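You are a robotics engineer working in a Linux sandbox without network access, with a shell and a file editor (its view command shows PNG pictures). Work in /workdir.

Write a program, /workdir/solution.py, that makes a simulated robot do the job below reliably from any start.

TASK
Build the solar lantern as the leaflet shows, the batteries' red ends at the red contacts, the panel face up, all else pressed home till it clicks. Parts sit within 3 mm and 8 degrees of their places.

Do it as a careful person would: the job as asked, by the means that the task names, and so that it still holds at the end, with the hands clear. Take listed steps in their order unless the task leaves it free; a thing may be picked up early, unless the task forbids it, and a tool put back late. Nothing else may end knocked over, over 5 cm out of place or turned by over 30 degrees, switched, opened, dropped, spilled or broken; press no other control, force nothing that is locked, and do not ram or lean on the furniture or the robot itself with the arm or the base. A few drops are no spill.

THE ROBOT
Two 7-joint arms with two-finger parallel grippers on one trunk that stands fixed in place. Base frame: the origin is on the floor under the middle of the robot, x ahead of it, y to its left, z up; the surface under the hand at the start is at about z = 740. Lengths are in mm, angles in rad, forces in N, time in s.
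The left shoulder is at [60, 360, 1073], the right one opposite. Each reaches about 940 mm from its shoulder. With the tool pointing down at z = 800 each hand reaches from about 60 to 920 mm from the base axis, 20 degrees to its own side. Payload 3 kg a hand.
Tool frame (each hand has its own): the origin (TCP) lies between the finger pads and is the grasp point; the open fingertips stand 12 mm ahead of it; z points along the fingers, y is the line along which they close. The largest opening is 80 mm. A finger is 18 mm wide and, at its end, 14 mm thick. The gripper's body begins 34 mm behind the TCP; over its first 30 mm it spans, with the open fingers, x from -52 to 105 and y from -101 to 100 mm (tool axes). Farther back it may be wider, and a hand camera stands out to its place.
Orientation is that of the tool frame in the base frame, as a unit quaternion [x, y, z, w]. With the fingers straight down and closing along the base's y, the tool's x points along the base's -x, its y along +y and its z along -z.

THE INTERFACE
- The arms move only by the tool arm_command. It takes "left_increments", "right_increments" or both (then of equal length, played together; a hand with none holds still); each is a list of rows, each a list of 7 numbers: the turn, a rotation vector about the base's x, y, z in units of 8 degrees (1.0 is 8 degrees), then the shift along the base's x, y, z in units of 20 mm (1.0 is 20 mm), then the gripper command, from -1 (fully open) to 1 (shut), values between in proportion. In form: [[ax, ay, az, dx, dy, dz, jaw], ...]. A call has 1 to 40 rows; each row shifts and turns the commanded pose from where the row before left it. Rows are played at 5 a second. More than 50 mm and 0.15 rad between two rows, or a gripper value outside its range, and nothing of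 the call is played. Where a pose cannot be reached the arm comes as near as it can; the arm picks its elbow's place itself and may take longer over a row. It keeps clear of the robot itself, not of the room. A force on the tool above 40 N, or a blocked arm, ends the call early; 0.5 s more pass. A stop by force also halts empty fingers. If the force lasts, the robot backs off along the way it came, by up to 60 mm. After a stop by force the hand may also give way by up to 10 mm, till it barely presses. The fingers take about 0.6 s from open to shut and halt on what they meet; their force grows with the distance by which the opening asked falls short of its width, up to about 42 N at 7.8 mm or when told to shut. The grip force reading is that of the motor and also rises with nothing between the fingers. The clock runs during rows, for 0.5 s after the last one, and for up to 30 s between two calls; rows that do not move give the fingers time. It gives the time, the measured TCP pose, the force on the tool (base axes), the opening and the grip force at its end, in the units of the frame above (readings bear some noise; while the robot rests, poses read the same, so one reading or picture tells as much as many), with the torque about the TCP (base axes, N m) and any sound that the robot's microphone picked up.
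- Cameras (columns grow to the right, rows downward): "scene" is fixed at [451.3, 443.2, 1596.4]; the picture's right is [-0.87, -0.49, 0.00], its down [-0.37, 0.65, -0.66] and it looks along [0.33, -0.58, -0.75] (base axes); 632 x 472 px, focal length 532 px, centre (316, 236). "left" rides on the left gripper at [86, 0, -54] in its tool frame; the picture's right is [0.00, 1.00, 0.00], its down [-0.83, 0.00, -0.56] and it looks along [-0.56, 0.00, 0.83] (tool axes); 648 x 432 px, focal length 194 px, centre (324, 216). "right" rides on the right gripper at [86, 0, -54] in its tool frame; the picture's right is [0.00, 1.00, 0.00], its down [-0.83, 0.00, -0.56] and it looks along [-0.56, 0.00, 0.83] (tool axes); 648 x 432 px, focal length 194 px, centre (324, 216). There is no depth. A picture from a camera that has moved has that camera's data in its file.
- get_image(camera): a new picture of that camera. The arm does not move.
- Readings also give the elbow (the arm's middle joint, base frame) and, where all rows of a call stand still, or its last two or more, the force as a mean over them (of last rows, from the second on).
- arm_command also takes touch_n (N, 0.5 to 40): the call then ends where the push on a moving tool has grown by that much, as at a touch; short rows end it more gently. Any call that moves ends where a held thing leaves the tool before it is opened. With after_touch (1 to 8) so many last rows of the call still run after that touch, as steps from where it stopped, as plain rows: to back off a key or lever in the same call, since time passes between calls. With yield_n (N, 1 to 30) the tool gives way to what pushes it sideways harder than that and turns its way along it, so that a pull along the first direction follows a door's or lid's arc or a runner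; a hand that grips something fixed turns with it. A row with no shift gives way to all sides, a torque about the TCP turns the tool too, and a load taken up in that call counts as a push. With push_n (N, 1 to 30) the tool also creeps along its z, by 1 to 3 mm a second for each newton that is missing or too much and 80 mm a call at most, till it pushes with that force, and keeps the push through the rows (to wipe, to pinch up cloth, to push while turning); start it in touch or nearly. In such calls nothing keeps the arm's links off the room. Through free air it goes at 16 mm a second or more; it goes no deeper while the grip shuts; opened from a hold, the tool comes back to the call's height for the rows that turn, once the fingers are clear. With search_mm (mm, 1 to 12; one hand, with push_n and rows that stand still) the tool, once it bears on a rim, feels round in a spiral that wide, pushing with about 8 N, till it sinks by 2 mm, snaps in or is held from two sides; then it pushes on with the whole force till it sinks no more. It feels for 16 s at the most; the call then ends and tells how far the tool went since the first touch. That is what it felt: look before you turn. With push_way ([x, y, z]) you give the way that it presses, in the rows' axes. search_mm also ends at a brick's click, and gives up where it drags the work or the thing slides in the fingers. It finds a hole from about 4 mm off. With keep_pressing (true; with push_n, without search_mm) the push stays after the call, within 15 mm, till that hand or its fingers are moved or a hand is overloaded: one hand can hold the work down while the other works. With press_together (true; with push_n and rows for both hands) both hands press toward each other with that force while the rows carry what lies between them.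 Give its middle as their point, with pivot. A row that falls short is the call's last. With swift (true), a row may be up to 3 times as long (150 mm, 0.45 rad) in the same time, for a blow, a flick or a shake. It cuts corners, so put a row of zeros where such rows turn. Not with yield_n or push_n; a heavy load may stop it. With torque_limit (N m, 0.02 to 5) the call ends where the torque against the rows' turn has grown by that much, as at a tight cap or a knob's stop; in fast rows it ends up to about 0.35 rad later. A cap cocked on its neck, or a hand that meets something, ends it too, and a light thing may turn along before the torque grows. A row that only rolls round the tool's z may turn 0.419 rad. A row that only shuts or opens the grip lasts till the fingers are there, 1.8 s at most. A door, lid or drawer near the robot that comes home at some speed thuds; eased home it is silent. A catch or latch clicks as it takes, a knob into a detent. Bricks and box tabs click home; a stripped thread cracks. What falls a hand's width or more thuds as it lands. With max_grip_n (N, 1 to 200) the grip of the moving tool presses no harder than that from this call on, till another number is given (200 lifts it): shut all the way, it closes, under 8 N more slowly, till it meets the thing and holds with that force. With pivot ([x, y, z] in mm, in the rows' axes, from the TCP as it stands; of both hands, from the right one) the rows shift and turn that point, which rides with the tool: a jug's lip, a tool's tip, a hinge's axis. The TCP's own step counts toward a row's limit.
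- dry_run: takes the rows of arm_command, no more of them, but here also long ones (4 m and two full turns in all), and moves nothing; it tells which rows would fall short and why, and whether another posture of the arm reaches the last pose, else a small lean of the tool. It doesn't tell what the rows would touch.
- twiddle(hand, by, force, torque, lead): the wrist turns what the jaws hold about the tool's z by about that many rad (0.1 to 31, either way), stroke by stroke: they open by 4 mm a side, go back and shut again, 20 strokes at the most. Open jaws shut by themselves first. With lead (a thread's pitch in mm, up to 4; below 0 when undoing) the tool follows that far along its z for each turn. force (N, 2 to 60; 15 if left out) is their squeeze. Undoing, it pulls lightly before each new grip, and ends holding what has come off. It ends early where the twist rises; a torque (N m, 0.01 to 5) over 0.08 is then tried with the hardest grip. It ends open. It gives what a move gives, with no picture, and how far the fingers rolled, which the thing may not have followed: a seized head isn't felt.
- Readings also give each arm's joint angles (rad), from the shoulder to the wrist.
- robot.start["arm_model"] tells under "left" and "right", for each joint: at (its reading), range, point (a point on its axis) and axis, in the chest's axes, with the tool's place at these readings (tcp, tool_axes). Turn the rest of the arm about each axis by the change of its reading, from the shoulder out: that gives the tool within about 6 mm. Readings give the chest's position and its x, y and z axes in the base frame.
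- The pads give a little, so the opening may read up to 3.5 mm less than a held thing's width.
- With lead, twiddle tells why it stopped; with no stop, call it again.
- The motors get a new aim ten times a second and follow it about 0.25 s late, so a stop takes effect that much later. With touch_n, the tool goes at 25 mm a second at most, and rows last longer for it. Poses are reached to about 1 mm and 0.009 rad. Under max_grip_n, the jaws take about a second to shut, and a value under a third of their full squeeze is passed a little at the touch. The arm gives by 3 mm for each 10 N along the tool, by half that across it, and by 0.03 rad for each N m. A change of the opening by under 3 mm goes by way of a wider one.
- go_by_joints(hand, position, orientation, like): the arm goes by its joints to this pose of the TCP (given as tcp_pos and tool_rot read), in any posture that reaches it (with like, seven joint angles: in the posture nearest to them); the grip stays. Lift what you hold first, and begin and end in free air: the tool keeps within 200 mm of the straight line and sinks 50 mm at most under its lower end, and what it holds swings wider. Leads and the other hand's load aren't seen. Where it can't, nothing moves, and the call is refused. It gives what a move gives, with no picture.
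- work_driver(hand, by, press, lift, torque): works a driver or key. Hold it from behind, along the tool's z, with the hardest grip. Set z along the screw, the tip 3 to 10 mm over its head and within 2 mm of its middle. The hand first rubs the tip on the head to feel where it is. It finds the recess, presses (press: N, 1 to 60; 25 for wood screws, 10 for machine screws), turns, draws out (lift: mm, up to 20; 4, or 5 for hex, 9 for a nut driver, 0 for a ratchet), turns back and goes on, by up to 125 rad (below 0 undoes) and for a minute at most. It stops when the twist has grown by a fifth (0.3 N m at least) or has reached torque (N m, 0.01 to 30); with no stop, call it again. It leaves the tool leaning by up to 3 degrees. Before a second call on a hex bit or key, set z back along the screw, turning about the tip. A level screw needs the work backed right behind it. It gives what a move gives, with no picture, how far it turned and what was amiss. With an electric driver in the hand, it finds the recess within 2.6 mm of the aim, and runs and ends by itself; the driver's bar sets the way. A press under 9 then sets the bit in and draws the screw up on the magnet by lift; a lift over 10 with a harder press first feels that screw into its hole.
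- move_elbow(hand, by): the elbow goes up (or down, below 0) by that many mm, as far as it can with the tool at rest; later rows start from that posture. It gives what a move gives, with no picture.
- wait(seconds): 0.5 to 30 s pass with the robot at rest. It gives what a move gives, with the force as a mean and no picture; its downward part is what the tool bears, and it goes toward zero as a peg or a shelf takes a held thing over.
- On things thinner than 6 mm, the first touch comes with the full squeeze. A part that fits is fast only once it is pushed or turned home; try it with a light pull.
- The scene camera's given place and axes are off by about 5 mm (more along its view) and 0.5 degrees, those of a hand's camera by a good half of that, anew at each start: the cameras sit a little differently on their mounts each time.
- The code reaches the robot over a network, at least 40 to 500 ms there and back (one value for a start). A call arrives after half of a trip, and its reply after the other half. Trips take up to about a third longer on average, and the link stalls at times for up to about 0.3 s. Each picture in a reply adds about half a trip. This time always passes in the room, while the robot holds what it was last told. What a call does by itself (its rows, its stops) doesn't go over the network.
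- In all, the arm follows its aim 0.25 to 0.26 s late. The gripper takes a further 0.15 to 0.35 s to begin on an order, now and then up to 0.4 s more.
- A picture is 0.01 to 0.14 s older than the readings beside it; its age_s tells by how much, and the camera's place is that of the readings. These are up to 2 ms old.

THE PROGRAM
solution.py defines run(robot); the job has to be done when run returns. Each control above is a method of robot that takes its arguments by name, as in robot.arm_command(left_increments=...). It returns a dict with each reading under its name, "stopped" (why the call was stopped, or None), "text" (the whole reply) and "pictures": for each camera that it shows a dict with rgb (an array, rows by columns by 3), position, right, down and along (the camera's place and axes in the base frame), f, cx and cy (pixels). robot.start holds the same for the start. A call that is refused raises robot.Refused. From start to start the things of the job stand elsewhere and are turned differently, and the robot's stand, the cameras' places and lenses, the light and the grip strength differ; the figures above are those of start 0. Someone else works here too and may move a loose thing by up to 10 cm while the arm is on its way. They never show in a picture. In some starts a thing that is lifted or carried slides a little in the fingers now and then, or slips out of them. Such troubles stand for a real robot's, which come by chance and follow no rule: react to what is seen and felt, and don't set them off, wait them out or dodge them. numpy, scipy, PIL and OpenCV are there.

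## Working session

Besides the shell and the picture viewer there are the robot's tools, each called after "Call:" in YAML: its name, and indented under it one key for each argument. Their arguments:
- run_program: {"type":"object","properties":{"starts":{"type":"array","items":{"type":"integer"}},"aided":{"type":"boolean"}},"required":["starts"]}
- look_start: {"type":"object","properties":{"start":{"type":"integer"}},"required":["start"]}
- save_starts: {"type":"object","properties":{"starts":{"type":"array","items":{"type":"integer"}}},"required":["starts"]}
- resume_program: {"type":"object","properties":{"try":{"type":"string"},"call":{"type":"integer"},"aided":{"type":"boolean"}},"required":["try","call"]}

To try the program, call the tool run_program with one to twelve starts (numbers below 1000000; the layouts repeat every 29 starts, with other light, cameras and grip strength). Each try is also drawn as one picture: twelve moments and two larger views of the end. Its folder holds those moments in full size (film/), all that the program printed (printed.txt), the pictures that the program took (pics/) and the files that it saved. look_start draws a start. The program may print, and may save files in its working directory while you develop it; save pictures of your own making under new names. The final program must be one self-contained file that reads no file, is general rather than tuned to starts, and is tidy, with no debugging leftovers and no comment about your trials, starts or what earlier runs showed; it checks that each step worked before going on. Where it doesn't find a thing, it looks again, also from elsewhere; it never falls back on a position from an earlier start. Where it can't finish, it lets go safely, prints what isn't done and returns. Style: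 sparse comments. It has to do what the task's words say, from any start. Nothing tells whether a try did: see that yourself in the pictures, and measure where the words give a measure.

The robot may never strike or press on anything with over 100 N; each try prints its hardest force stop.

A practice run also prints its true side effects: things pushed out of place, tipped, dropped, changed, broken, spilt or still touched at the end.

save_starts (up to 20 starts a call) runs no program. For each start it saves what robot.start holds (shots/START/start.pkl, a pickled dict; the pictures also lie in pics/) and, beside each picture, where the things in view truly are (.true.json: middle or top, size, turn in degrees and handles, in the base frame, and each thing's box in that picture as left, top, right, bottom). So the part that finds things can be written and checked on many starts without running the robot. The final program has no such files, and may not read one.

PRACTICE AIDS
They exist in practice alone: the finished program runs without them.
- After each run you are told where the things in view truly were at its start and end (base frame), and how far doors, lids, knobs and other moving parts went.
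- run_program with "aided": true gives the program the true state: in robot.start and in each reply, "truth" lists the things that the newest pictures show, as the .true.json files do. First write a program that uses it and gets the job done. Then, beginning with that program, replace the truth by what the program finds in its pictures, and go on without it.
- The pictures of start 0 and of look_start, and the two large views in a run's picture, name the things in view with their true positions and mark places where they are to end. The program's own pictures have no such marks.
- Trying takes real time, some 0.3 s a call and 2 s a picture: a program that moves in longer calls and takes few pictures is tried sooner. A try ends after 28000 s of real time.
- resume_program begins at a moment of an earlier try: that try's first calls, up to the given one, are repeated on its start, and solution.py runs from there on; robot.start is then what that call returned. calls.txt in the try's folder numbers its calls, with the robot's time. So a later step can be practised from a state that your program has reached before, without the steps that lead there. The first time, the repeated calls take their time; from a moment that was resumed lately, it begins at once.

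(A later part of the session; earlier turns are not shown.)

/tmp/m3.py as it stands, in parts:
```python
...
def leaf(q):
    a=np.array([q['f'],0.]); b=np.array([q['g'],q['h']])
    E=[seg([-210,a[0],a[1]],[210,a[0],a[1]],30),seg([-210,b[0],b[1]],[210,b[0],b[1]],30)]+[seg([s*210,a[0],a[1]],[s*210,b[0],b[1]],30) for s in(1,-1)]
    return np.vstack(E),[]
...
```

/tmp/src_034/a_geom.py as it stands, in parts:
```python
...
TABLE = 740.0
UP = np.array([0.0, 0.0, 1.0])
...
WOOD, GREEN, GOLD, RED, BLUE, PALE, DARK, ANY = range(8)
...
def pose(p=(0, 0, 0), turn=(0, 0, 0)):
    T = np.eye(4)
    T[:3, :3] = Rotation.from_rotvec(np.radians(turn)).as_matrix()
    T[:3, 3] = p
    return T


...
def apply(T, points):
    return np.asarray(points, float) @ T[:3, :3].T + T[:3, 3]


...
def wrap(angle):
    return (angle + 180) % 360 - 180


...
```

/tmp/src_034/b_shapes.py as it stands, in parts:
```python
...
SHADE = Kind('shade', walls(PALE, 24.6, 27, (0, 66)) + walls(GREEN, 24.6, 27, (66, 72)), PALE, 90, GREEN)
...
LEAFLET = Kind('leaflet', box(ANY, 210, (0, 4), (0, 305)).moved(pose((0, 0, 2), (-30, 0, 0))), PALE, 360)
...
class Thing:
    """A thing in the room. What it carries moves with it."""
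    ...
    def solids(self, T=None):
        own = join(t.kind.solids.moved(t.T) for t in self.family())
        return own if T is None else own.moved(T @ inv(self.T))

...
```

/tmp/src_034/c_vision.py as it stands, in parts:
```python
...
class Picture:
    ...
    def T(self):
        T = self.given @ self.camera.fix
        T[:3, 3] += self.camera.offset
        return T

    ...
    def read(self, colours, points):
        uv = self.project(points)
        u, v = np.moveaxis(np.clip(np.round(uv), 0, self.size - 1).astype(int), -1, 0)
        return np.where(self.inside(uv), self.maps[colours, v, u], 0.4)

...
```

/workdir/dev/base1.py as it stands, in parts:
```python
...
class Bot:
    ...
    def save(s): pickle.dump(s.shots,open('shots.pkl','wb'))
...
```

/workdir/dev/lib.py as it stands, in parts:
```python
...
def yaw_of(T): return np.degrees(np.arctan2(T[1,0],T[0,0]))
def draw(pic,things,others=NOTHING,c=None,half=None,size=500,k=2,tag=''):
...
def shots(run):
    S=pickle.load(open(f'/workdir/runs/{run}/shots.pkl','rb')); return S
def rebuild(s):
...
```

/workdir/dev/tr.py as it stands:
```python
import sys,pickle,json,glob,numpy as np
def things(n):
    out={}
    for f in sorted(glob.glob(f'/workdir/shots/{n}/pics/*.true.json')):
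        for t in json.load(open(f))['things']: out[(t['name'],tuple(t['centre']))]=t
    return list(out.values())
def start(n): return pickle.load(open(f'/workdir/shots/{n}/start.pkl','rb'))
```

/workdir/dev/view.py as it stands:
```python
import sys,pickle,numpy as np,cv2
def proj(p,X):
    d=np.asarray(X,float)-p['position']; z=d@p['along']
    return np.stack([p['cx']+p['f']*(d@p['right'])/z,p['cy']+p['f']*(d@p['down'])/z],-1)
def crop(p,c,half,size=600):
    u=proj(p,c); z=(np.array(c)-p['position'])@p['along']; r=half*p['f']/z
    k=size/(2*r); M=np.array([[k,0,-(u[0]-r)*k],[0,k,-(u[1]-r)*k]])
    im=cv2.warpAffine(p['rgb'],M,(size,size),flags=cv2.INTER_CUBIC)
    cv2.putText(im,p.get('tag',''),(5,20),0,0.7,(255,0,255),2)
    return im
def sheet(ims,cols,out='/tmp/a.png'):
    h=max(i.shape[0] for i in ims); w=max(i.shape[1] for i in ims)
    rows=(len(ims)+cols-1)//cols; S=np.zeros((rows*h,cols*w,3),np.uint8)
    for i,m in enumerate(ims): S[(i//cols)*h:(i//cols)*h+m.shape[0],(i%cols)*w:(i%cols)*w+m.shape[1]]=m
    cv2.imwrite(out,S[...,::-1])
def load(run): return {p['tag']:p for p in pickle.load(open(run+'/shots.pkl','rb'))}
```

```bash
cd /workdir && echo == 46; sed -n '/PLAN solar/,/RETRIEVED/p' runs/036_start46/printed.txt | cut -c1-220 | head -16; sed -n '/FILLED battery snaps 1/,/FILLED battery snaps 2/p' runs/036_start46/printed.txt | cut -c1-190 | head -60; echo == 48; sed -n '1,/FILLED battery/p' runs/036_start48/printed.txt | cut -c1-190; echo == 47;  sed -n '/PLAN shade/,/NOPLAN/p' runs/036_start47/printed.txt | cut -c1-190
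```

```text
== 46
[806|1032] PLAN solar panel right last=True cost 2.1 lean 0 then 0 tilted 0 to [770.5 -74.7 870.3] call 445
[811|1036]   pic 96 sure 0.97 parts rest at [635.8  16.3 747.5] yaw -98.9 tilt 0.0
[813|1038]   pic 97 sure 0.85 parts rest at [636.4  16.  747.5] yaw -97.2 tilt 0.0
[815|1040]    #451 r {'touch_n': 4} at [631.3, -28.3, 768.8] F [0.6, 0.0, 0.1] w 60.1  
[821|1046]    #455 r {} at [724.0, -59.0, 929.3] F [0.5, -0.9, 0.3] w 0.0 thud stopped in row 9 (right hand): the held thing left the tool; the comma
[824|1046] TROUBLE in carry the solar panel slipped out
the solar panel slipped out; trying again
[824|1046]    #456 r {} at [723.1, -59.7, 929.8] F [0.2, -0.6, 0.0] w 52.3 thud, thud 
[833|1051]   UNFOLD right [-0.134, -0.41, -0.182, 2.66, -0.089, 0.888, -0.244]
[871|1096]   tumbled 0.31 pic 105 from [761.7 -21.  750.2] solar panel at [769.2 -74.9 870.6] yaw -72.2 tilt 0.9
[871|1096]   hunt 0.00 solar panel at [769.2 -74.9 870.6] yaw -72.2 tilt 0.9
[892|1109]   UNFOLD left [-0.066, -0.456, -0.094, 2.702, -0.054, 0.892, -0.119]
[910|1137]   tumbled 0.41 pic 109 from [ 685.6 -335.7  750. ] solar panel at [ 688.3 -339.5  745.3] yaw 153.2 tilt 170.3
[910|1137]   hunt 0.00 solar panel at [ 688.3 -339.5  745.3] yaw 153.2 tilt 170.3
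[943|1172]   tumbled 0.20 pic 113 from [ 801.8 -123.2  758. ] solar panel at [769.  -66.3 870.2] yaw -72.6 tilt 1.6
[943|1172]   hunt 0.00 solar panel at [769.  -66.3 870.2] yaw -72.6 tilt 1.6
[155|302] FILLED battery snaps 1 pops 0
[155|303] PLAN battery right last=True cost 6.6 lean 5 then 5 tilted 0 to [757.4 -79.1 760. ] call 77
[160|307]   pic 22 sure 0.91 parts rest at [634.5  15.9 747.5] yaw -98.3 tilt 0.0
[162|310]   pic 23 sure 0.89 parts rest at [634.3  15.9 747.5] yaw -98.6 tilt 0.0
[164|313]    #83 r {'touch_n': 4} at [642.8, 75.4, 764.2] F [-0.1, 0.7, -0.1] w 30.0  
[175|327]   pic 24 sure 0.91 foot at [771.2 -74.8 756.5] yaw -72.6 tilt 0.0
[181|336]   watch [(array([ 489. , -237.6,  864.3]), 30, 40)] worker 107
[181|340]   pic 26 foot 0.89 at [771.2 -74.6 756.5] yaw -72.7 tilt 0.0
[181|340]      held 0.75 w 12.9 slid [ 0.5 -0.  -0.9] [-0.2  1.1  0.1] battery at [756.6 -80.2 838.6] yaw -72.6 tilt 1.0
[184|348]   pic 28 foot 0.88 at [771.3 -74.6 756.5] yaw -72.6 tilt 0.0
[184|348]      held 0.70 w 12.9 slid [ 0.5 -0.3 -1.1] [-0.1  1.9  0.1] battery at [757.2 -78.6 789.2] yaw -72.4 tilt 0.5
[186|357]    #98 r {'touch_n': 3} at [756.7, -78.2, 783.4] F [-0.4, 1.0, -0.7] w 12.9  
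[191|359]    #99 r {'push_n': 12, 'yield_n': 2} at [756.2, -78.2, 782.6] F [-0.3, -0.5, 0.1] w 12.9  
[192|360]    #100 r {'push_n': 20, 'yield_n': 2} at [756.3, -78.3, 781.4] F [0.3, -0.2, 0.0] w 12.9  
[193|362]    #101 r {'push_n': 1, 'yield_n': 2} at [756.3, -78.3, 781.4] F [-1.5, 0.2, -0.1] w 12.9  
[196|370]   pic 30 foot 0.89 at [771.  -74.2 756.5] yaw -72.8 tilt 0.0
[196|370]      held 0.73 w 12.9 slid [ 0.6 -0.4 -1.1] [-0.1  1.9  0.1] battery at [757.4 -79.2 789.6] yaw -72.5 tilt 0.3
[198|378]    #107 r {'touch_n': 3} at [755.3, -78.7, 782.9] F [0.3, 0.4, -0.7] w 12.9  
[202|380]    #108 r {'push_n': 12, 'yield_n': 2} at [755.3, -78.7, 782.9] F [-0.4, 0.9, 0.1] w 12.9  
[203|381]    #109 r {'push_n': 20, 'yield_n': 2} at [755.3, -78.7, 782.9] F [0.7, 0.0, -0.6] w 12.9  
[204|382]    #110 r {'push_n': 1, 'yield_n': 2} at [755.3, -78.6, 782.9] F [0.3, -0.1, 0.1] w 12.9  
[207|390]   pic 32 foot 0.88 at [771.  -74.3 756.5] yaw -72.8 tilt 0.0
[207|390]      held 0.74 w 12.9 slid [ 0.8 -0.2 -0.8] [-0.2  2.   0.1] battery at [756.5 -78.4 790.4] yaw -73.0 tilt 0.0
[209|397]    #116 r {'touch_n': 3} at [756.3, -78.9, 782.8] F [0.1, -0.7, -0.4] w 12.9  
[213|399]    #117 r {'push_n': 12, 'yield_n': 2} at [756.3, -78.9, 782.8] F [0.3, -0.3, -1.0] w 12.9  
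[214|400]    #118 r {'push_n': 20, 'yield_n': 2} at [756.3, -78.9, 782.8] F [0.2, 0.0, -0.8] w 12.9  
[215|402]    #119 r {'push_n': 1, 'yield_n': 2} at [756.3, -78.9, 782.8] F [-0.8, 0.6, 0.1] w 12.9  
[218|410]   pic 34 foot 0.87 at [771.1 -74.3 756.5] yaw -72.8 tilt 0.0
[218|410]      held 0.77 w 12.9 slid [ 0.9 -0.4 -1. ] [-0.1  2.   0.1] battery at [756.5 -78.8 790.2] yaw -73.1 tilt 0.2
[220|415]    #125 r {'touch_n': 3} at [757.0, -77.0, 785.5] F [0.2, -2.5, 2.5] w 12.9  stopped in row 8 (right hand): touch; 
[222|417]    #126 r {'push_n': 12, 'yield_n': 2} at [757.3, -77.0, 785.2] F [0.3, -4.3, 3.4] w 12.9  
[223|419]    #127 r {'push_n': 1, 'yield_n': 2} at [757.1, -77.4, 783.7] F [-0.3, -0.9, 0.1] w 12.9  
[228|426]   pic 36 foot 0.87 at [771.1 -74.4 756.5] yaw -72.8 tilt 0.0
[228|426]      held 0.69 w 12.9 slid [ 1.1 -0.1 -0.8] [-0.2  2.   0.2] battery at [756.7 -78.6 789.1] yaw -72.5 tilt 0.2
[230|434]    #133 r {'touch_n': 3} at [757.2, -77.5, 786.1] F [0.0, 0.1, 0.0] w 13.0  
[234|436]    #134 r {'push_n': 12, 'yield_n': 2} at [757.2, -77.5, 786.1] F [-0.5, 0.4, -0.2] w 13.0  
[235|437]    #135 r {'push_n': 1, 'yield_n': 2} at [757.2, -77.5, 786.1] F [0.5, -0.4, 0.0] w 13.0  
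[238|444]   pic 38 foot 0.87 at [770.8 -74.3 756.5] yaw -72.8 tilt 0.0
[238|444]      held 0.78 w 13.0 slid [ 0.8  0.1 -0.8] [-0.2  2.1  0.2] battery at [756.8 -79.  790.3] yaw -73.0 tilt 0.2
[240|452]    #141 r {'touch_n': 3} at [755.8, -78.4, 781.0] F [1.8, 1.0, 1.9] w 13.0  
[244|453]    #142 r {'push_n': 12, 'yield_n': 2} at [755.8, -78.4, 781.0] F [1.6, 0.7, 0.6] w 13.0  
[245|454]    #143 r {'push_n': 20, 'yield_n': 2} at [755.8, -78.4, 781.0] F [2.0, -0.8, 1.2] w 13.0  
[246|457]    #144 r {'push_n': 1, 'yield_n': 2} at [755.8, -78.4, 781.0] F [0.1, 0.2, -0.1] w 13.0  
[252|462]   CONFIRM True clicked False sure 0.68 misfit 4.8 battery at [756.5 -77.8 771.3] yaw -73.5 tilt 0.7
[252|463] dry left hand would fall short: row 1, 2, 3, 4, 5, 6, 7, 8, 9, 10, 11 (row 1: the arm would meet the other arm; short by 21.0 mm and 0.0 rad; another posture of the arm reaches the
[258|468]   UNFOLD left [-0.065, -0.456, -0.096, 2.7, -0.054, 0.895, -0.115]
[258|468] THUMB battery 8
[268|478]    #155 r {'touch_n': 2} at [755.7, -72.1, 791.8] F [-0.7, 0.5, -0.1] w 0.2  stopped in row 6 (right hand): touch; 
[270|480]    #156 r {'touch_n': 2} at [754.8, -72.2, 791.6] F [-0.3, -0.2, -0.2] w 0.2  stopped in row 5 (right hand): touch; 
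[271|482]    #157 r {'touch_n': 2} at [755.0, -72.0, 791.5] F [-0.4, 0.6, 0.0] w 0.2  stopped in row 4 (right hand): touch; 
[273|483]    #158 r {'touch_n': 2.5} at [755.3, -71.9, 791.4] F [-0.2, 0.3, 1.5] w 0.2  stopped in row 5 (right hand): touch; 
[274|484]    #159 r {'touch_n': 2.5} at [755.6, -71.9, 791.1] F [0.5, 0.2, -0.4] w 0.2  stopped in row 4 (right hand): touch; 
[276|486]    #160 r {'touch_n': 3} at [754.9, -72.0, 791.2] F [0.3, -0.5, 0.2] w 0.2  stopped in row 5 (right hand): touch; 
[278|488]    #161 r {'touch_n': 3} at [755.1, -72.0, 791.2] F [-1.1, 0.5, 1.0] w 0.2  stopped in row 5 (right hand): touch; 
[279|489]    #162 r {'touch_n': 3} at [755.2, -71.9, 791.2] F [-0.2, -0.5, -0.3] w 0.2  stopped in row 5 (right hand): touch; 
[281|491]    #163 r {'touch_n': 3.5} at [755.3, -71.9, 791.1] F [-0.2, 0.3, 0.5] w 0.2  stopped in row 5 (right hand): touch; 
[282|493]    #164 r {'touch_n': 3.5} at [755.4, -71.9, 791.1] F [-0.3, 0.4, 1.0] w 0.2  stopped in row 5 (right hand): touch; 
[284|494]    #165 r {'touch_n': 4} at [755.7, -71.7, 791.0] F [-0.3, 0.5, 1.8] w 0.2  stopped in row 7 (right hand): touch; 
[286|497]    #166 r {'touch_n': 4} at [755.8, -71.7, 791.0] F [0.7, -0.6, 0.3] w 0.2  stopped in row 6 (right hand): touch; 
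[288|499]    #167 r {'touch_n': 4.5} at [755.6, -71.7, 790.9] F [0.5, 1.1, 1.2] w 0.2  stopped in row 7 (right hand): touch; 
== 48
[50|115] fix left [-0.6  1.6  3.2] [ 0.7  0.  -4.6] [ 0.1 -0.2  0.7]
[50|115] fix right [-2.7  2.2  3.2] [-1.   0.5  3.4] [-1.9 -0.1 -0.5]
[50|115]    leaflet at [ 946.  -172.2  740. ] yaw -85.5 tilt 0.0
[50|115]    foot at [775.8 -90.1 756.5] yaw -86.2 tilt 0.0
[50|115]    parts rest at [612.4   9.9 747.5] yaw -100.5 tilt 0.0
[50|115]    shade at [692.4 175.7 776. ] yaw 2.0 tilt 0.0
[50|115]    lamp unit at [815.8  97.4 774. ] yaw 14.0 tilt 0.0
[50|115]    roof at [ 728.6 -289.1  753.5] yaw 12.4 tilt 0.0
[50|115]    panel frame at [ 732.7 -427.5  748.5] yaw 55.6 tilt 0.0
[50|115]    post holder at [ 848.8 -295.7  752.5] yaw 79.8 tilt 0.0
[50|127] PLAN battery right last=True cost 4.9 lean 0 then 0 tilted 0 to [790.8 -89.1 760. ] call 25
[67|135]   pic 10 sure 0.92 parts rest at [610.6   9.1 747.5] yaw -100.4 tilt 0.0
[70|141]   pic 11 sure 0.88 parts rest at [609.7   9.  747.5] yaw -100.9 tilt 0.0
[73|145]    #31 r {'touch_n': 4} at [613.4, 22.5, 763.3] F [-0.9, 0.0, 0.5] w 30.2  
[85|166]   pic 12 sure 0.89 foot at [774.3 -89.2 756.5] yaw -86.3 tilt 0.0
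[85|168] dry left hand would fall short: row 8 (row 8: the arm would meet the other arm; short by 33.0 mm and 0.035 rad; no clear posture reaches the last pose from here; it does with the to
[92|178]   watch [(array([636.9, -52.9, 864.9]), -15, 40)] worker 94
[92|183]   pic 14 foot 0.87 at [774.3 -89.2 756.5] yaw -86.2 tilt 0.0
[92|183]      held 0.85 w 12.9 slid [ 0.5 -0.4 -1.4] [ 0.  -0.2 -0.4] battery at [791.3 -91.  817.1] yaw -86.0 tilt 0.0
[96|190]   pic 16 foot 0.86 at [774.3 -89.2 756.5] yaw -86.2 tilt 0.0
[96|190]      held 0.85 w 12.9 slid [ 0.6 -0.2 -1.3] [ 0.   0.  -0.3] battery at [789.7 -88.2 789.3] yaw -86.1 tilt 0.2
[99|200]    #46 r {'touch_n': 3} at [788.8, -87.5, 778.6] F [1.4, -0.1, -0.6] w 12.9  stopped in row 12 (right hand): touch;
[104|201]    #47 r {'push_n': 12, 'yield_n': 2} at [788.8, -87.4, 778.4] F [-0.5, -3.8, 3.5] w 12.9  
[105|204]    #48 r {'push_n': 20, 'yield_n': 2} at [788.8, -87.4, 777.6] F [-1.0, -1.7, 5.8] w 12.9  
[106|207]    #49 r {'push_n': 1, 'yield_n': 2} at [788.3, -87.5, 777.6] F [0.4, -0.5, 0.5] w 12.9  
[112|215]   CONFIRM True clicked False sure 0.86 misfit 4.7 battery at [788.9 -88.2 771.6] yaw -87.1 tilt 0.2
[120|220] THUMB battery 8
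[120|220] THUMB battery 8
[120|220] THUMB battery 8
Not done: a click is missing after the battery
[120|220] FILLED battery snaps 1 pops 0
== 47
[180|313] PLAN shade left last=True cost 5.2 lean 10 then 10 tilted 0 to [707.3 -75.4 782. ] call 112
[184|317]   pic 31 sure 0.92 shade at [859.1 225.7 776. ] yaw 8.8 tilt 0.0
[185|320]   hunt 0.00 shade at [859.1 225.7 776. ] yaw 8.8 tilt 0.0
[216|371]   tumbled 0.33 pic 40 from [ 955.7 -110.9  790.3] shade at [958.  -79.8 802.8] yaw 30.0 tilt 64.7
[216|372]   hunt 0.00 shade at [958.  -79.8 802.8] yaw 30.0 tilt 64.7
[257|425]   tumbled 0.36 pic 44 from [527.3 155.  756.9] shade at [503.4 161.8 768.8] yaw 132.0 tilt 87.7
[257|425]   hunt 0.00 shade at [503.4 161.8 768.8] yaw 132.0 tilt 87.7
[280|437]   UNFOLD left [-0.072, -0.457, -0.091, 2.702, -0.058, 0.895, -0.115]
[338|503]   tumbled 0.44 pic 54 from [1001.9 -190.6  760. ] shade at [1034.4 -238.3  776.1] yaw -100.9 tilt 108.0
[338|505]   hunt 0.39 shade at [1044.7 -238.4  767. ] yaw 87.1 tilt 90.0
[369|543]   tumbled 0.37 pic 58 from [ 945.8 -178.6  807.6] shade at [ 962.3 -131.4  806.3] yaw 74.8 tilt 113.5
[369|544]   hunt 0.00 shade at [ 962.3 -131.4  806.3] yaw 74.8 tilt 113.5
[400|582]   tumbled 0.39 pic 62 from [1012.7 -262.7  760.3] shade at [1037.9 -243.1  774.2] yaw 75.8 tilt 99.0
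[400|583]   hunt 0.35 shade at [1042.1 -236.7  767. ] yaw -83.2 tilt 90.0
[400|583] TROUBLE in retrieve cannot find the shade
cannot find the shade; trying again
[426|597]   UNFOLD right [-0.129, -0.412, -0.185, 2.66, -0.098, 0.888, -0.243]
[426|598] NOPLAN
```

```bash
cd /workdir && cat dev/lib.py; sed -n '/PLAN shade/,/FILLED shade/p' runs/036_start50/printed.txt | cut -c1-190
```

```text
import sys,time; sys.path.insert(0,'/workdir/dev')
import glob
for f in sorted(glob.glob('/workdir/src/[a-y]_*.py')): exec(compile(open(f).read(),f,'exec'))
from view import sheet,crop
from tr import *
np.set_printoptions(suppress=True,precision=2,linewidth=200)
NAMES={'lantern foot':FOOT,'lantern solar panel':PANEL,'red-ended battery':BATTERY,'lamp unit':LAMP,'opal shade':SHADE,'corner post':POST,'lantern roof':ROOF,'panel frame':FRAME,'post holder':HOLDER,'parts rest':REST,'leaflet':LEAFLET}
def tool_of(s,h):
    T=pose(s[h+'_tcp_pos']); T[:3,:3]=Rotation.from_quat(s[h+'_tool_rot']).as_matrix(); return T
def picture(cam,shot,s,h):
    p=Picture(cam,shot,np.array(s[h+'_tcp_pos']),join(gripper(s[k+'_grip_width']).moved(tool_of(s,k)) for k in HANDS)[np.arange(18)!=(7 if h=='left' else 16)]); p.rgb=shot['rgb']; return p
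def yaw_of(T): return np.degrees(np.arctan2(T[1,0],T[0,0]))
def draw(pic,things,others=NOTHING,c=None,half=None,size=500,k=2,tag=''):
    if c is None: o=np.zeros(2); im=cv2.resize(pic.rgb,None,fx=k,fy=k,interpolation=cv2.INTER_CUBIC); sh=.5
    else:
        u=pic.project(np.array(c)[None])[0]; r=half*pic.f/apply(inv(pic.T),c)[2]; k=size/2/r; o=u-r; sh=0
        im=cv2.warpAffine(pic.rgb,np.array([[k,0,-o[0]*k],[0,k,-o[1]*k]]),(size,size),flags=cv2.INTER_CUBIC)
    for t in things:
        P,uv,n,_=clear_edges(t.solids(),pic,others+join(x.solids() for x in things if x is not t))
        for q in (uv+sh-o)*k-sh: cv2.circle(im,(int(q[0]*16),int(q[1]*16)),16,(255,0,255),-1,cv2.LINE_AA,4)
    cv2.putText(im,tag,(5,20),0,0.6,(255,0,255),2)
    return im
KINDS={k.name:k for k in NAMES.values()}
def shots(run):
    S=pickle.load(open(f'/workdir/runs/{run}/shots.pkl','rb')); return S
def rebuild(s):
    s=dict(s); s['rgb']=cv2.imdecode(s['rgb'],cv2.IMREAD_UNCHANGED)
    cam=Camera(); cam.tint=s['tint']; p=picture(cam,s,s['state'],s['cam']); cam.fix=s['fix'].copy(); cam.offset=s['offset'].copy(); cam.count=50
    p.robot=gripper(s['state'][s['cam']+'_grip_width']).moved(tool_of(s['state'],s['cam']))[:-2]+join(gripper(s['state'][k+'_grip_width']).moved(tool_of(s['state'],k)) for k in HANDS if k!=s['cam'])
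    p.tag=s['tag']; p.truth=s['truth']; p.tool=tool_of(s['state'],s['cam']); p.state=s['state']
    p.things=[Thing(KINDS[n],T.copy()) for n,T,c,h in s['things']]; p.held=None
    for t,(n,T,c,h) in zip(p.things,s['things']):
        if c is not None: t.ride(p.things[c])
        if h: p.held=t
    return p
def oth(p,*ths):
    out=[t for th in ths for t in th.family()]
    return join(t.kind.solids.moved(t.T) for t in p.things if t not in out)
def near(p,kind,to=None):
    to=p.tool[:3,3] if to is None else to
    return min((t for t in p.things if t.kind is kind),key=lambda t:np.linalg.norm(t.middle()[:2]-to[:2]))
def dims(make,par,groups,free_pose=(1,1,0,0,0,1),radii=(4,3,2,1.5,1.5,1.5),quiet=False):
    """groups: list of [T, [(pic,others),...], free_pose?]; fits par and each T."""
    keys=list(par); par=dict(par)
    for radius in radii:
        S0=make(par); dS=[make({**par,k:par[k]+.01}) for k in keys]; rows=[]; offs=[]; n=len(keys)+6*len(groups)
        for gi,g in enumerate(groups):
            T=g[0]
            for pic,others in g[1]:
                W=S0.moved(T); P,uv,N,_=clear_edges(W,pic,others)
                if not len(P): continue
                q=np.einsum('mji,mnj->mni',W.T[:,:3,:3],P[None]-W.T[:,None,:3,3])/W.half[:,None]
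                aq=np.abs(q); srt=np.sort(aq,2)
                rad=np.hypot(q[...,0],q[...,1])
                e=np.where(W.rod[:,None],np.abs(rad-1)+np.maximum(aq[...,2]-1,0)*5,np.abs(srt[...,2]-1)+np.abs(srt[...,1]-1))
                own=e.argmin(0); qq=q[own,np.arange(len(P))]
                off,st=find_edges(pic,uv,N,radius)
                c=apply(inv(pic.T),P); gg=np.c_[N,-(N*c[:,:2]).sum(1)/c[:,2]]*pic.f/c[:,2:]; way=gg@pic.T[:3,:3].T
                J=np.zeros((len(P),n))
                for k,S in enumerate(dS):
                    M=S.moved(T); P2=np.einsum('nij,nj->ni',M.T[own,:3,:3],qq*M.half[own])+M.T[own,:3,3]
                    J[:,k]=((P2-P)/.01*way).sum(1)
                J[:,len(keys)+6*gi:len(keys)+6*gi+6]=np.c_[way,np.radians(np.cross(P-T[:3,3],way))]*np.array(g[2] if len(g)>2 else free_pose)
                rows.append(J[st>6]); offs.append(off[st>6])
        J=np.vstack(rows); off=np.concatenate(offs); x=np.zeros(n)
        for sc in (radius,radius/2,radius/3,radius/4,radius/4):
            Wt=J.T/(1+((off-J@x)/sc)**2); H=Wt@J+np.eye(n)*.5; x=np.linalg.solve(H,Wt@off)
        for k,key in enumerate(keys): par[key]+=x[k]
        for gi,g in enumerate(groups):
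            d=x[len(keys)+6*gi:][:6]; g[0]=shifted(turned(g[0],d[3:],g[0][:3,3]),d[:3])
    sd=np.sqrt(np.diag(np.linalg.inv(H)))*.4
    print('med',np.median(abs(off-J@x)).round(2),len(off),' '.join(f'{k}={par[k]:.2f}±{s:.2f}' for k,s in zip(keys,sd)))
    if not quiet:
        for g in groups: print('   ',g[0][:3,3],round(yaw_of(g[0]),1))
    return par
class FakeRobot:
    class Refused(Exception): pass
    def __init__(s,st): s.start=st
    def dry_run(s,**k): return {'text':'ok'}
def mkjob(p):
    job=Job(FakeRobot(p.state)); job.things=p.things; job.foot=next(t for t in p.things if t.kind is FOOT); job.park=lambda arm:None
    used=[inv(job.foot.T)@t.T for t in job.foot.load]
    job.steps=[s for s in STEPS if not any(np.linalg.norm(s[1][:3,3]-u[:3,3])<1 for u in used)]
    return job
[208|368] PLAN shade left last=True cost 30.8 lean 55 then 55 tilted 0 to [716.  -87.9 782. ] call 110
[218|379]   pic 31 sure 0.65 shade at [893.9  86.6 776. ] yaw 23.1 tilt 0.0
[220|383]   pic 32 sure 0.68 shade at [893.7  87.2 776. ] yaw 23.0 tilt 0.0
[222|385]    #117 l {'touch_n': 4} at [895.4, 86.6, 806.4] F [0.5, 0.5, 1.4] w 69.8  
[233|402]   pic 33 sure 0.89 foot at [714.6 -88.3 756.5] yaw -84.1 tilt 0.0
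[241|418]   watch [(array([ 714.9, -246.7,  900.2]), 90, 40)] worker -174
[241|422]   pic 35 foot 0.88 at [714.7 -88.1 756.5] yaw -83.9 tilt 0.0
[241|422]      held 0.88 w 53.9 slid [-0.  -0.4 -0.2] [-0.3 -0.  -0.2] shade at [716.2 -86.7 882.4] yaw 6.5 tilt 0.1
[244|431]   pic 37 foot 0.86 at [714.9 -88.  756.5] yaw -83.8 tilt 0.0
[244|431]      held 0.83 w 53.9 slid [ 0.  -0.6 -0.5] [-0.2  0.  -0.2] shade at [714.2 -88.5 835.4] yaw 6.6 tilt 0.1
[247|440]    #132 l {'touch_n': 2} at [715.3, -88.3, 851.0] F [-0.4, -0.4, 0.1] w 53.9  stopped in row 11 (left hand): touch; 
[250|442]    #133 l {'touch_n': 2} at [715.4, -88.4, 850.9] F [0.3, 0.9, -0.2] w 53.9  stopped in row 2 (left hand): touch; t
[251|444]    #134 l {'touch_n': 2.5} at [715.4, -88.5, 850.6] F [-1.0, 1.3, -0.8] w 53.9  stopped in row 3 (left hand): touch; t
[252|447]    #135 l {'touch_n': 2.5} at [715.4, -88.4, 850.3] F [-0.9, 1.2, -0.2] w 53.9  stopped in row 3 (left hand): touch; t
[257|453]   CONFIRM False clicked False sure 0.85 misfit 7.9 shade at [714.3 -90.8 817. ] yaw 6.1 tilt 6.5
[257|453] TROUBLE in deliver the shade is not seen in its seat
the shade is not seen in its seat; trying again
[324|529]   tumbled 0.81 pic 47 from [722.3 -85.2 844.1] shade at [715.6 -87.8 819.9] yaw 6.1 tilt 0.1
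[324|531]   hunt 0.00 shade at [715.6 -87.8 819.9] yaw 6.1 tilt 0.1
[324|531]   RETRIEVED shade at [715.6 -87.8 819.9] yaw 6.1 tilt 0.1
[324|531] THUMB shade 8
[348|544]    #175 r {'touch_n': 2} at [714.0, -88.2, 867.7] F [-0.7, -0.8, 1.0] w 40.2  stopped in row 14 (right hand): touch;
[351|546]    #176 r {'touch_n': 2} at [714.1, -88.3, 867.2] F [0.9, 0.5, 0.4] w 40.3 snap stopped in row 4 (right hand): touch; 
[355|548] FILLED shade snaps 4 pops 0
```

```bash
cd /workdir && for s in 40 45 46; do echo == $s; grep -B6 -A6 "search_mm" runs/036_start$s/printed.txt | cut -c1-170; done; cat > /tmp/aims.py <<'EOF'
import pickle,glob,sys,numpy as np
np.set_printoptions(suppress=True,precision=2)
rows={}
for d in sorted(glob.glob(f'/workdir/runs/{sys.argv[1]}*')):
    A=pickle.load(open(d+'/aims.pkl','rb'))
    for i,a in enumerate(A):
        if a[1]=='insert' and a[0]=='move' and a[8]==3 and A[i+1][0] in('touch','feel'):
            e=lambda a:(a[5]-a[4])[:2,3]
            G=a[4]
            rows.setdefault(a[3],[]).append(np.r_[e(A[i-2]),e(A[i-1]),e(a),(A[i+1][5]-G)[:2,3],a[7]])
for k,v in rows.items():
    v=np.array(v); print(k,len(v),'rms',np.sqrt((v**2).mean(0)),'max',np.abs(v).max(0))
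v=np.vstack(list(rows.values())); print(np.corrcoef(np.vstack([v[:,0:8:2],v[:,1:8:2]]).T)); print(v.mean(0))
EOF
python3 /tmp/aims.py 036
```

```text
== 40
[318|496]   pic 44 foot 0.83 at [726.  -57.2 756.5] yaw -75.6 tilt 0.0
[318|496]      held 0.93 w 7.4 slid [ 0.6 -0.3 -1. ] [ 0.1 -0.6 -0. ] post at [775.8 -86.8 937.5] yaw 119.7 tilt 0.2
[323|504]   pic 46 foot 0.83 at [726.  -57.5 756.5] yaw -75.7 tilt 0.0
[323|504]      held 0.91 w 7.4 slid [ 0.9  0.1 -1.7] [ 0.1 -1.5  0. ] post at [777.  -87.3 824.1] yaw 119.7 tilt 0.5
[326|509]    #166 r {'touch_n': 3} at [776.9, -88.0, 860.2] F [0.3, -0.7, 0.6] w 7.4  stopped in row 3 (right hand): touch; 
[328|513]    #167 r {'push_n': 10, 'yield_n': 2} at [778.6, -88.2, 859.6] F [1.0, -0.1, 10.2] w 7.4  
[330|534]    #168 r {'push_n': 10, 'search_mm': 4} at [778.4, -89.2, 857.1] F [0.7, 0.4, 8.5] w 7.3  
[347|538]    #169 r {'push_n': 1, 'yield_n': 2} at [776.6, -89.3, 857.4] F [-0.1, 0.0, 1.3] w 7.3  
[352|544]   pic 48 foot 0.85 at [726.  -57.5 756.5] yaw -75.5 tilt 0.0
[352|544]      held 0.86 w 7.3 slid [ 0.2  0.4 -3.4] [ 0.1 -0.5  0. ] post at [776.7 -87.2 825. ] yaw 119.7 tilt 1.1
[356|550]    #175 r {'touch_n': 3} at [777.0, -88.4, 845.5] F [0.3, 0.4, 1.2] w 7.3 snap stopped in row 14 (right hand): touch;
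[359|553]    #176 r {'push_n': 10, 'yield_n': 2} at [777.3, -88.3, 845.5] F [-0.2, -0.7, 11.0] w 7.3  
[362|556]    #177 r {'push_n': 1, 'yield_n': 2} at [777.2, -88.5, 845.5] F [-0.9, 0.4, 0.0] w 7.3  
== 45
[477|605]   pic 58 foot 0.86 at [ 742.8 -107.8  756.5] yaw -81.1 tilt 0.0
[477|605]      held 0.97 w 7.1 slid [-0.2 -0.4 -0.4] [ 0.  -0.  -0.2] post at [ 705.4 -156.8  944.7] yaw 98.9 tilt 0.1
[483|612]   pic 60 foot 0.86 at [ 742.9 -107.7  756.5] yaw -81.2 tilt 0.0
[483|612]      held 0.97 w 7.1 slid [-0.5 -0.2 -0.1] [ 0.1  0.3 -0.2] post at [ 708.  -155.9  823.4] yaw 98.9 tilt 0.2
[487|617]    #221 r {'touch_n': 3} at [708.5, -155.3, 860.1] F [-0.1, 0.9, -0.1] w 7.1  stopped in row 4 (right hand): touch; 
[489|621]    #222 r {'push_n': 10, 'yield_n': 2} at [708.4, -155.2, 859.9] F [-0.4, 0.0, 9.7] w 7.1  
[492|648]    #223 r {'push_n': 10, 'search_mm': 4} at [708.5, -154.7, 858.8] F [-1.1, -1.3, 8.3] w 7.1  
[509|652]    #224 r {'push_n': 1, 'yield_n': 2} at [707.6, -155.7, 858.2] F [-0.2, -1.1, 0.3] w 7.1  
[514|660]   pic 62 foot 0.87 at [ 742.7 -107.8  756.5] yaw -81.2 tilt 0.0
[514|660]      held 1.00 w 7.1 slid [-0.2 -0.5 -0.2] [ 0.3  0.7 -0.2] post at [ 707.5 -154.9  824.3] yaw 98.9 tilt 0.3
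[518|666]    #230 r {'touch_n': 3} at [707.2, -156.2, 857.3] F [-0.5, 0.2, 0.4] w 7.1  stopped in row 7 (right hand): touch; 
[521|670]    #231 r {'push_n': 10, 'yield_n': 2} at [707.0, -155.9, 846.9] F [-3.2, -1.3, 10.8] w 7.1 snap 
[523|674]    #232 r {'push_n': 1, 'yield_n': 2} at [706.6, -155.9, 846.9] F [-0.1, -0.6, -0.8] w 7.1  
== 46
[522|759]   pic 75 foot 0.82 at [770.8 -74.4 756.5] yaw -72.6 tilt 0.0
[522|759]      held 0.83 w 7.5 slid [-0.4 -0.   0.4] [0.  0.4 0. ] post at [ 743.6 -128.   944.1] yaw 76.7 tilt 0.2
[526|766]   pic 77 foot 0.86 at [771.  -74.4 756.5] yaw -72.6 tilt 0.0
[526|766]      held 0.84 w 7.5 slid [-0.2 -0.  -0.2] [0.  0.5 0. ] post at [ 742.8 -126.9  824.6] yaw 77.2 tilt 0.3
[529|770]    #312 r {'touch_n': 3} at [744.1, -126.8, 859.5] F [0.4, -0.9, 0.1] w 7.5  stopped in row 5 (right hand): touch; 
[531|774]    #313 r {'push_n': 10, 'yield_n': 2} at [745.1, -126.4, 859.4] F [-0.2, -0.6, 8.2] w 7.5  
[533|793]    #314 r {'push_n': 10, 'search_mm': 4} at [749.2, -125.2, 858.6] F [-0.2, 0.9, 1.4] w 7.4 pop stopped in row 8 (right hand): it sank and bears again, or is he
[545|797]    #315 r {'push_n': 1, 'yield_n': 2} at [749.3, -125.3, 858.6] F [-0.1, 0.0, 0.2] w 7.4  
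[549|803]   pic 79 foot 0.87 at [771.1 -74.6 756.5] yaw -72.2 tilt 0.0
[549|803]      held 0.91 w 7.4 slid [ 0.1 -0.1 -1.2] [ 0.1  2.2 -0. ] post at [ 741.6 -127.1  825.1] yaw 77.8 tilt 1.7
[552|811]    #321 r {'touch_n': 3} at [743.7, -127.4, 846.7] F [-2.0, 0.3, -1.0] w 7.4 snap stopped in row 14 (right hand): touch;
[555|814]    #322 r {'push_n': 10, 'yield_n': 2} at [743.7, -127.8, 846.4] F [0.0, -1.2, 10.1] w 7.4  
[558|818]    #323 r {'push_n': 1, 'yield_n': 2} at [743.3, -127.9, 846.4] F [2.7, 0.9, 2.2] w 7.4  
battery 29 rms [0.56 0.6  0.66 0.7  0.55 0.51 0.55 0.49 0.08] max [1.11 1.3  2.08 2.11 1.18 1.68 1.34 1.88 0.11]
lamp unit 12 rms [0.73 0.65 0.76 0.47 0.44 0.49 0.46 0.39 0.07] max [1.92 1.24 1.4  0.89 0.95 0.98 1.22 1.07 0.11]
shade 11 rms [0.71 0.78 0.65 0.85 0.43 0.52 0.38 0.25 0.06] max [1.28 1.58 1.28 1.27 1.05 0.77 0.96 0.43 0.06]
post 47 rms [0.77 0.75 0.5  0.6  0.59 0.52 0.57 0.48 0.07] max [1.61 1.82 1.65 1.37 1.35 1.33 1.54 1.02 0.11]
roof 11 rms [0.82 0.33 0.57 0.72 0.44 0.41 0.47 0.26 0.06] max [1.66 0.56 1.14 1.3  0.77 0.81 1.26 0.59 0.06]
solar panel 10 rms [1.1  1.02 0.79 0.7  0.51 0.67 0.6  0.35 0.08] max [2.01 2.04 2.02 1.25 1.44 1.32 1.04 0.7  0.16]
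panel frame 10 rms [0.91 1.11 0.43 0.55 0.42 0.42 0.42 0.47 0.06] max [1.65 2.01 0.78 1.31 0.77 0.89 0.75 1.06 0.06]
[[ 1.   -0.03 -0.05  0.03]
 [-0.03  1.    0.39  0.1 ]
 [-0.05  0.39  1.    0.38]
 [ 0.03  0.1   0.38  1.  ]]
[-0.1   0.22  0.06  0.07  0.09  0.06  0.04  0.02  0.07]
```

```bash
cd /workdir && export OMP_NUM_THREADS=1 && cat > /tmp/t47.py <<'EOF'
exec(open('/workdir/dev/lib.py').read())
from PIL import Image
S=shots('036_start47'); ims=[]
for i in (31,32,33,34,35,36):
    p=rebuild(S[i]); ims.append(draw(p,[t for t in p.things if t.kind in (SHADE,LEAFLET)],k=1,tag=p.tag))
print([t.T for t in p.things if t.kind is LEAFLET])
Image.fromarray(np.vstack([np.hstack(ims[i:i+2]) for i in (0,2,4)])).save('/tmp/v47.png')
EOF
python3 /tmp/t47.py
```

```text
[array([[  0.29,   0.96,  -0.  , 924.88],
       [ -0.96,   0.29,   0.  ,  54.11],
       [  0.  ,  -0.  ,   1.  , 740.  ],
       [  0.  ,   0.  ,   0.  ,   1.  ]])]
```

View /tmp/v47.png

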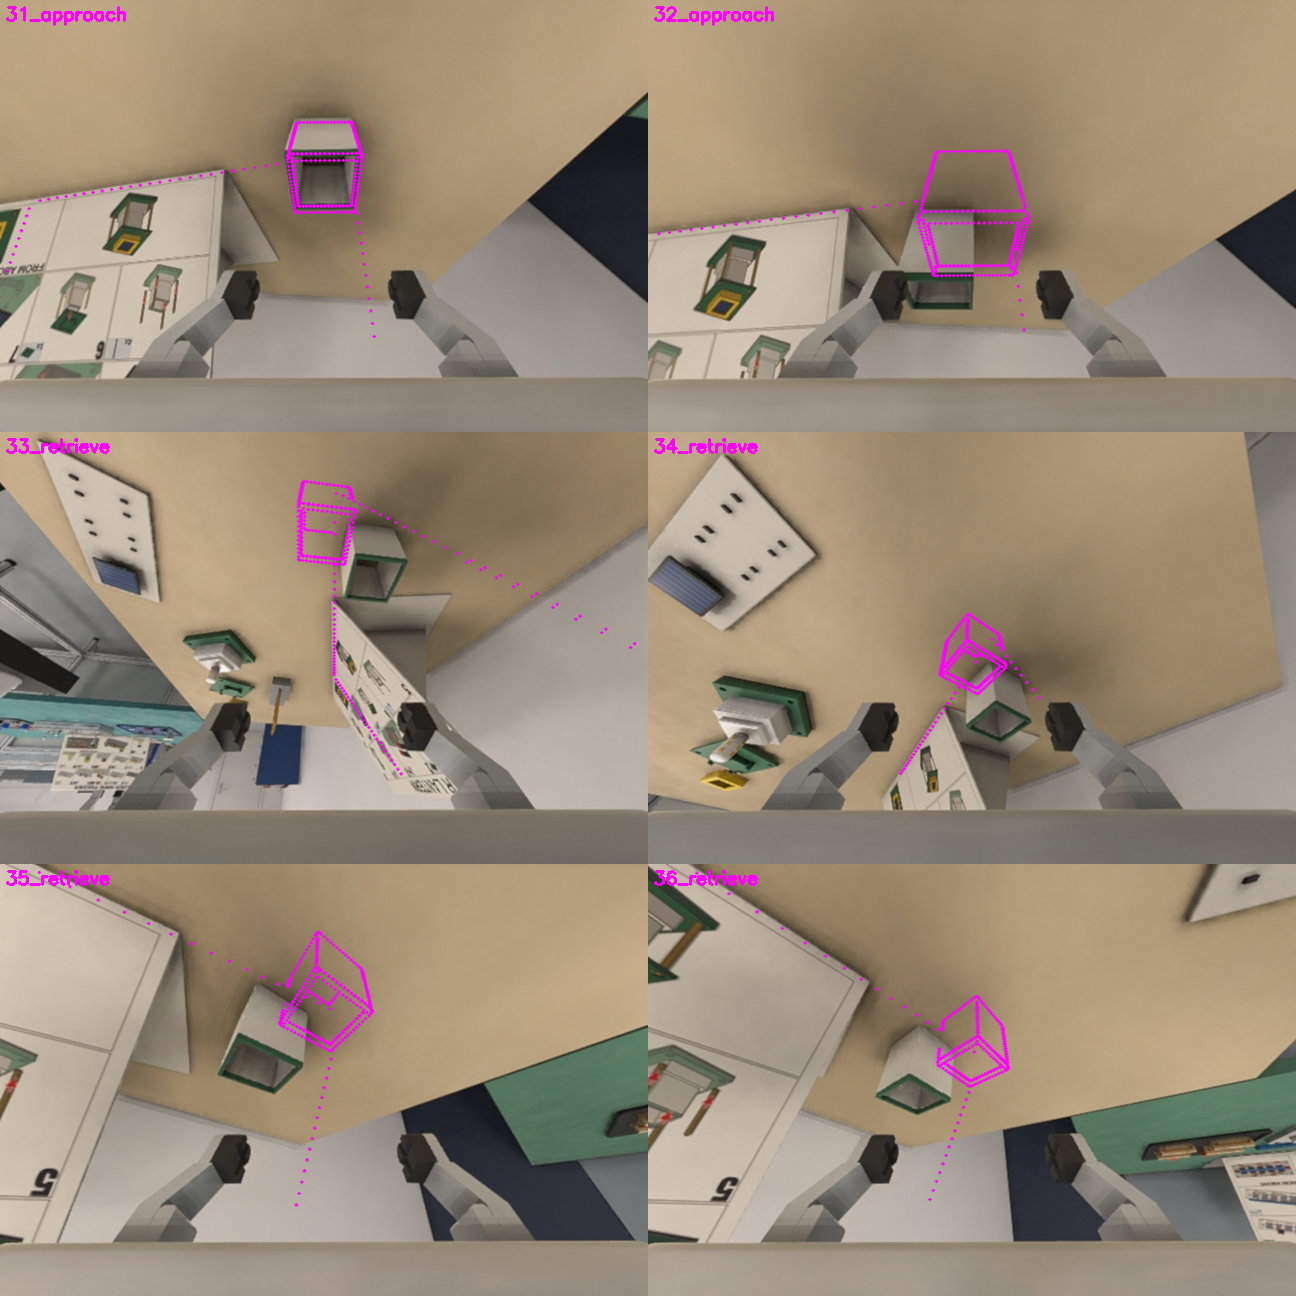

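```bash
cd /workdir && export OMP_NUM_THREADS=1 && cat > dev/leaf.py <<'EOF'
exec(open('/workdir/dev/lib.py').read())
import json,re,os
TR={}
for f in glob.glob('/workdir/shots/*/pics/*.true.json'):
    n=int(f.split('/')[3])%29; j=json.load(open(f)); j=j if isinstance(j,list) else j.get('things',j)
    for t in j:
        if t['name']=='leaflet': TR.setdefault(n,t)
def lerr(T,n):
    t=TR[n%29]; c=apply(T,LEAFLET.solids.T[0,:3,3]); e=(c-np.array(t['centre']))@T[:3,:3]
    return np.r_[e[:2],wrap(yaw_of(T)-t['yaw'])]
EOF
cat > /tmp/tl.py <<'EOF'
exec(open('/workdir/dev/leaf.py').read())
print(len(TR),TR[18])
for d in sorted(glob.glob('/workdir/runs/03[0456]*')):
    n=int(d.split('start')[1]); S=shots(d.split('/')[-1]); T=[T for k,T,c,h in S[-1]['things'] if k=='leaflet'][0]
    print(d[-11:],n%29,lerr(T,n).round() if n%29 in TR else None)
EOF
python3 /tmp/tl.py; ls shots | tr '\n' ' '
```

```text
0 1 10 11 12 13 14 15 16 17 18 19 2 20 21 22 23 24 25 26 27 28 3 4 5 6 7 8 9 Traceback (most recent call last):
  File "/tmp/tl.py", line 2, in <module>
    print(len(TR),TR[18])
                  ~~^^^^
KeyError: 18
```

```bash
cd /workdir && ls shots/18 shots/18/pics; head -c 700 shots/18/pics/*scene.true.json; grep -l leaflet shots/*/pics/*.true.json | wc -l; cat dev/tr.py; python3 - <<'EOF'
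import pickle,glob
seen={}
for f in sorted(glob.glob('/workdir/runs/*/shots.pkl')):
    n=int(f.split('start')[1].split('/')[0])%29
    try: S=pickle.load(open(f,'rb'))
    except Exception as e: continue
    for s in S:
        for t in (s.get('truth') or []):
            if t['name']=='leaflet': seen.setdefault(n,t)
print(sorted(seen)); print(list(seen.values())[:1]); pickle.dump(seen,open('/workdir/dev/leaf.pkl','wb'))
EOF
```

```text
shots/18:
pics
start.pkl

shots/18/pics:
000_left.json
000_left.png
000_left.true.json
000_right.json
000_right.png
000_right.true.json
000_scene.json
000_scene.png
000_scene.true.json
{"time_s": 0.0, "things": [{"name": "lantern foot", "centre": [708.0, -76.0, 756.0], "size": [104.0, 104.0, 33.0], "yaw": -64.0, "tilt": 0, "foot_top_z": [740.0, 773.0], "box": [231, 198, 304, 262]}, {"name": "lantern solar panel", "centre": [601.0, 92.0, 756.0], "size": [44.0, 44.0, 3.0], "yaw": -106.0, "tilt": 0, "foot_top_z": [755.0, 758.0], "box": [184, 171, 206, 189]}, {"name": "red-ended battery", "centre": [630.0, 192.0, 753.0], "size": [50.0, 14.0, 14.0], "yaw": -16.0, "tilt": 0, "foot_top_z": [746.0, 760.0], "box": [186, 141, 210, 148]}, {"name": "red-ended battery", "centre": [617.0, 148.0, 753.0], "size": [50.0, 14.0, 14.0], "yaw": -16.0, "tilt": 0, "foot_top_z": [746.0, 760.0], "6
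import sys,pickle,json,glob,numpy as np
def things(n):
    out={}
    for f in sorted(glob.glob(f'/workdir/shots/{n}/pics/*.true.json')):
        for t in json.load(open(f))['things']: out[(t['name'],tuple(t['centre']))]=t
    return list(out.values())
def start(n): return pickle.load(open(f'/workdir/shots/{n}/start.pkl','rb'))
[0, 1, 2, 3, 4, 5, 6, 7, 8, 9, 10, 11, 12, 13, 14, 15, 16, 17, 18, 19, 20, 21, 22, 23, 24]
[{'name': 'leaflet', 'centre': [1007.0, 36.0, 873.0], 'size': [420.0, 193.0, 265.0], 'yaw': -102.0, 'tilt': 0, 'foot_top_z': [740.0, 1005.0]}]
```

```bash
cd /workdir && export OMP_NUM_THREADS=1 && cat > dev/leaf.py <<'EOF'
exec(open('/workdir/dev/lib.py').read())
TR=pickle.load(open('/workdir/dev/leaf.pkl','rb'))
def lerr(T,n):
    t=TR[n%29]; c=apply(T,LEAFLET.solids.T[0,:3,3]); e=(c-np.array(t['centre']))@T[:3,:3]
    return np.r_[e[:2],wrap(yaw_of(T)-t['yaw'])]
EOF
python3 /tmp/tl.py; python3 -c "
import pickle
for k,t in sorted(pickle.load(open('/workdir/dev/leaf.pkl','rb')).items()): print(k,t['centre'],t['yaw'],end='; ')"
```

```text
25 {'name': 'leaflet', 'centre': [1054.0, -53.0, 873.0], 'size': [420.0, 193.0, 265.0], 'yaw': -73.0, 'tilt': 0, 'foot_top_z': [740.0, 1005.0]}
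030_start24 24 [-129.  -32.  -10.]
030_start25 25 None
030_start26 26 None
030_start27 27 None
030_start28 28 None
030_start32 3 [-130.  -15.   -0.]
034_start24 24 [  0. -13.   0.]
034_start33 4 [  7. -22.  -4.]
034_start34 5 [-138.  -13.   -0.]
034_start35 6 [ 13. -13.  -0.]
034_start36 7 [-63. -17.  -1.]
034_start37 8 [-123.  -28.   -5.]
034_start38 9 [-117.  -13.    0.]
034_start39 10 [-49. -13.  -0.]
035_start10 10 [-74. -21.  -3.]
035_start24 24 [-110.  -33.  -17.]
/035_start3 3 [-141.  -14.    0.]
/035_start5 5 [-133.  -13.    0.]
/035_start8 8 [-141.  -20.   -3.]
/035_start9 9 [-123.  -13.    0.]
036_start40 11 [-135.  -23.   -5.]
036_start41 12 [ -1. -12.   0.]
036_start42 13 [ -3. -18.   3.]
036_start43 14 [ -1. -11.   0.]
036_start44 15 [  0. -13.   0.]
036_start45 16 [-142.  -13.    1.]
036_start46 17 [-62. -34.  -8.]
036_start47 18 [-140.  -14.    0.]
036_start48 19 [-27. -18.  -2.]
036_start49 20 [-131.  -23.   -5.]
036_start50 21 [-12. -26.  -5.]
036_start51 22 [-89. -13. -32.]
0 [1007.0, 36.0, 873.0] -102.0; 1 [1052.0, -105.0, 873.0] -99.0; 2 [1052.0, -130.0, 873.0] -102.0; 3 [1011.0, -35.0, 873.0] -93.0; 4 [1080.0, -137.0, 873.0] -89.0; 5 [1066.0, -11.0, 873.0] -86.0; 6 [1006.0, 24.0, 873.0] -106.0; 7 [1028.0, -200.0, 873.0] -72.0; 8 [1051.0, -2.0, 873.0] -78.0; 9 [1058.0, 28.0, 873.0] -75.0; 10 [1017.0, -206.0, 873.0] -107.0; 11 [1072.0, -14.0, 873.0] -100.0; 12 [1064.0, -103.0, 873.0] -83.0; 13 [1049.0, -99.0, 873.0] -89.0; 14 [1088.0, -110.0, 873.0] -87.0; 15 [1009.0, -102.0, 873.0] -90.0; 16 [1043.0, -53.0, 873.0] -85.0; 17 [1059.0, -211.0, 873.0] -105.0; 18 [1054.0, -53.0, 873.0] -73.0; 19 [1044.0, -192.0, 873.0] -83.0; 20 [1023.0, 18.0, 873.0] -85.0; 21 [1089.0, -159.0, 873.0] -89.0; 22 [983.0, -22.0, 873.0] -83.0; 23 [993.0, -205.0, 873.0] -94.0; 24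 [1012.0, -42.0, 873.0] -82.0; 
```

```bash
cd /workdir && export OMP_NUM_THREADS=1 && cat > /tmp/t.py <<'EOF'
exec(open('/workdir/dev/leaf.py').read())
from PIL import Image
ims=[]
for run,n in (('036_start47',47),('036_start51',51),('036_start50',50)):
    S=shots(run); t=TR[n%29]; T=pose(t['centre'],t['yaw']*UP)@pose((0,13,0)); T=T@pose(-LEAFLET.solids.T[0,:3,3]); T=T@pose((0,-26,0)); T[2,3]=TABLE
    for i in (2,7):
        s=dict(S[i]); s['fix']=[x for x in S if x['cam']==s['cam']][-1]['fix']; p=rebuild(s)
        im=draw(p,[Thing(LEAFLET,T)],k=1,tag=p.tag); m=np.zeros_like(im); m[:358]=(p.maps[[WOOD,GREEN,PALE]].transpose(1,2,0)*255)
        ims.append(np.hstack([im,m])[120:380])
Image.fromarray(np.vstack(ims)).save('/tmp/v.png')
EOF
python3 /tmp/t.py
```

```text
(no output)
```

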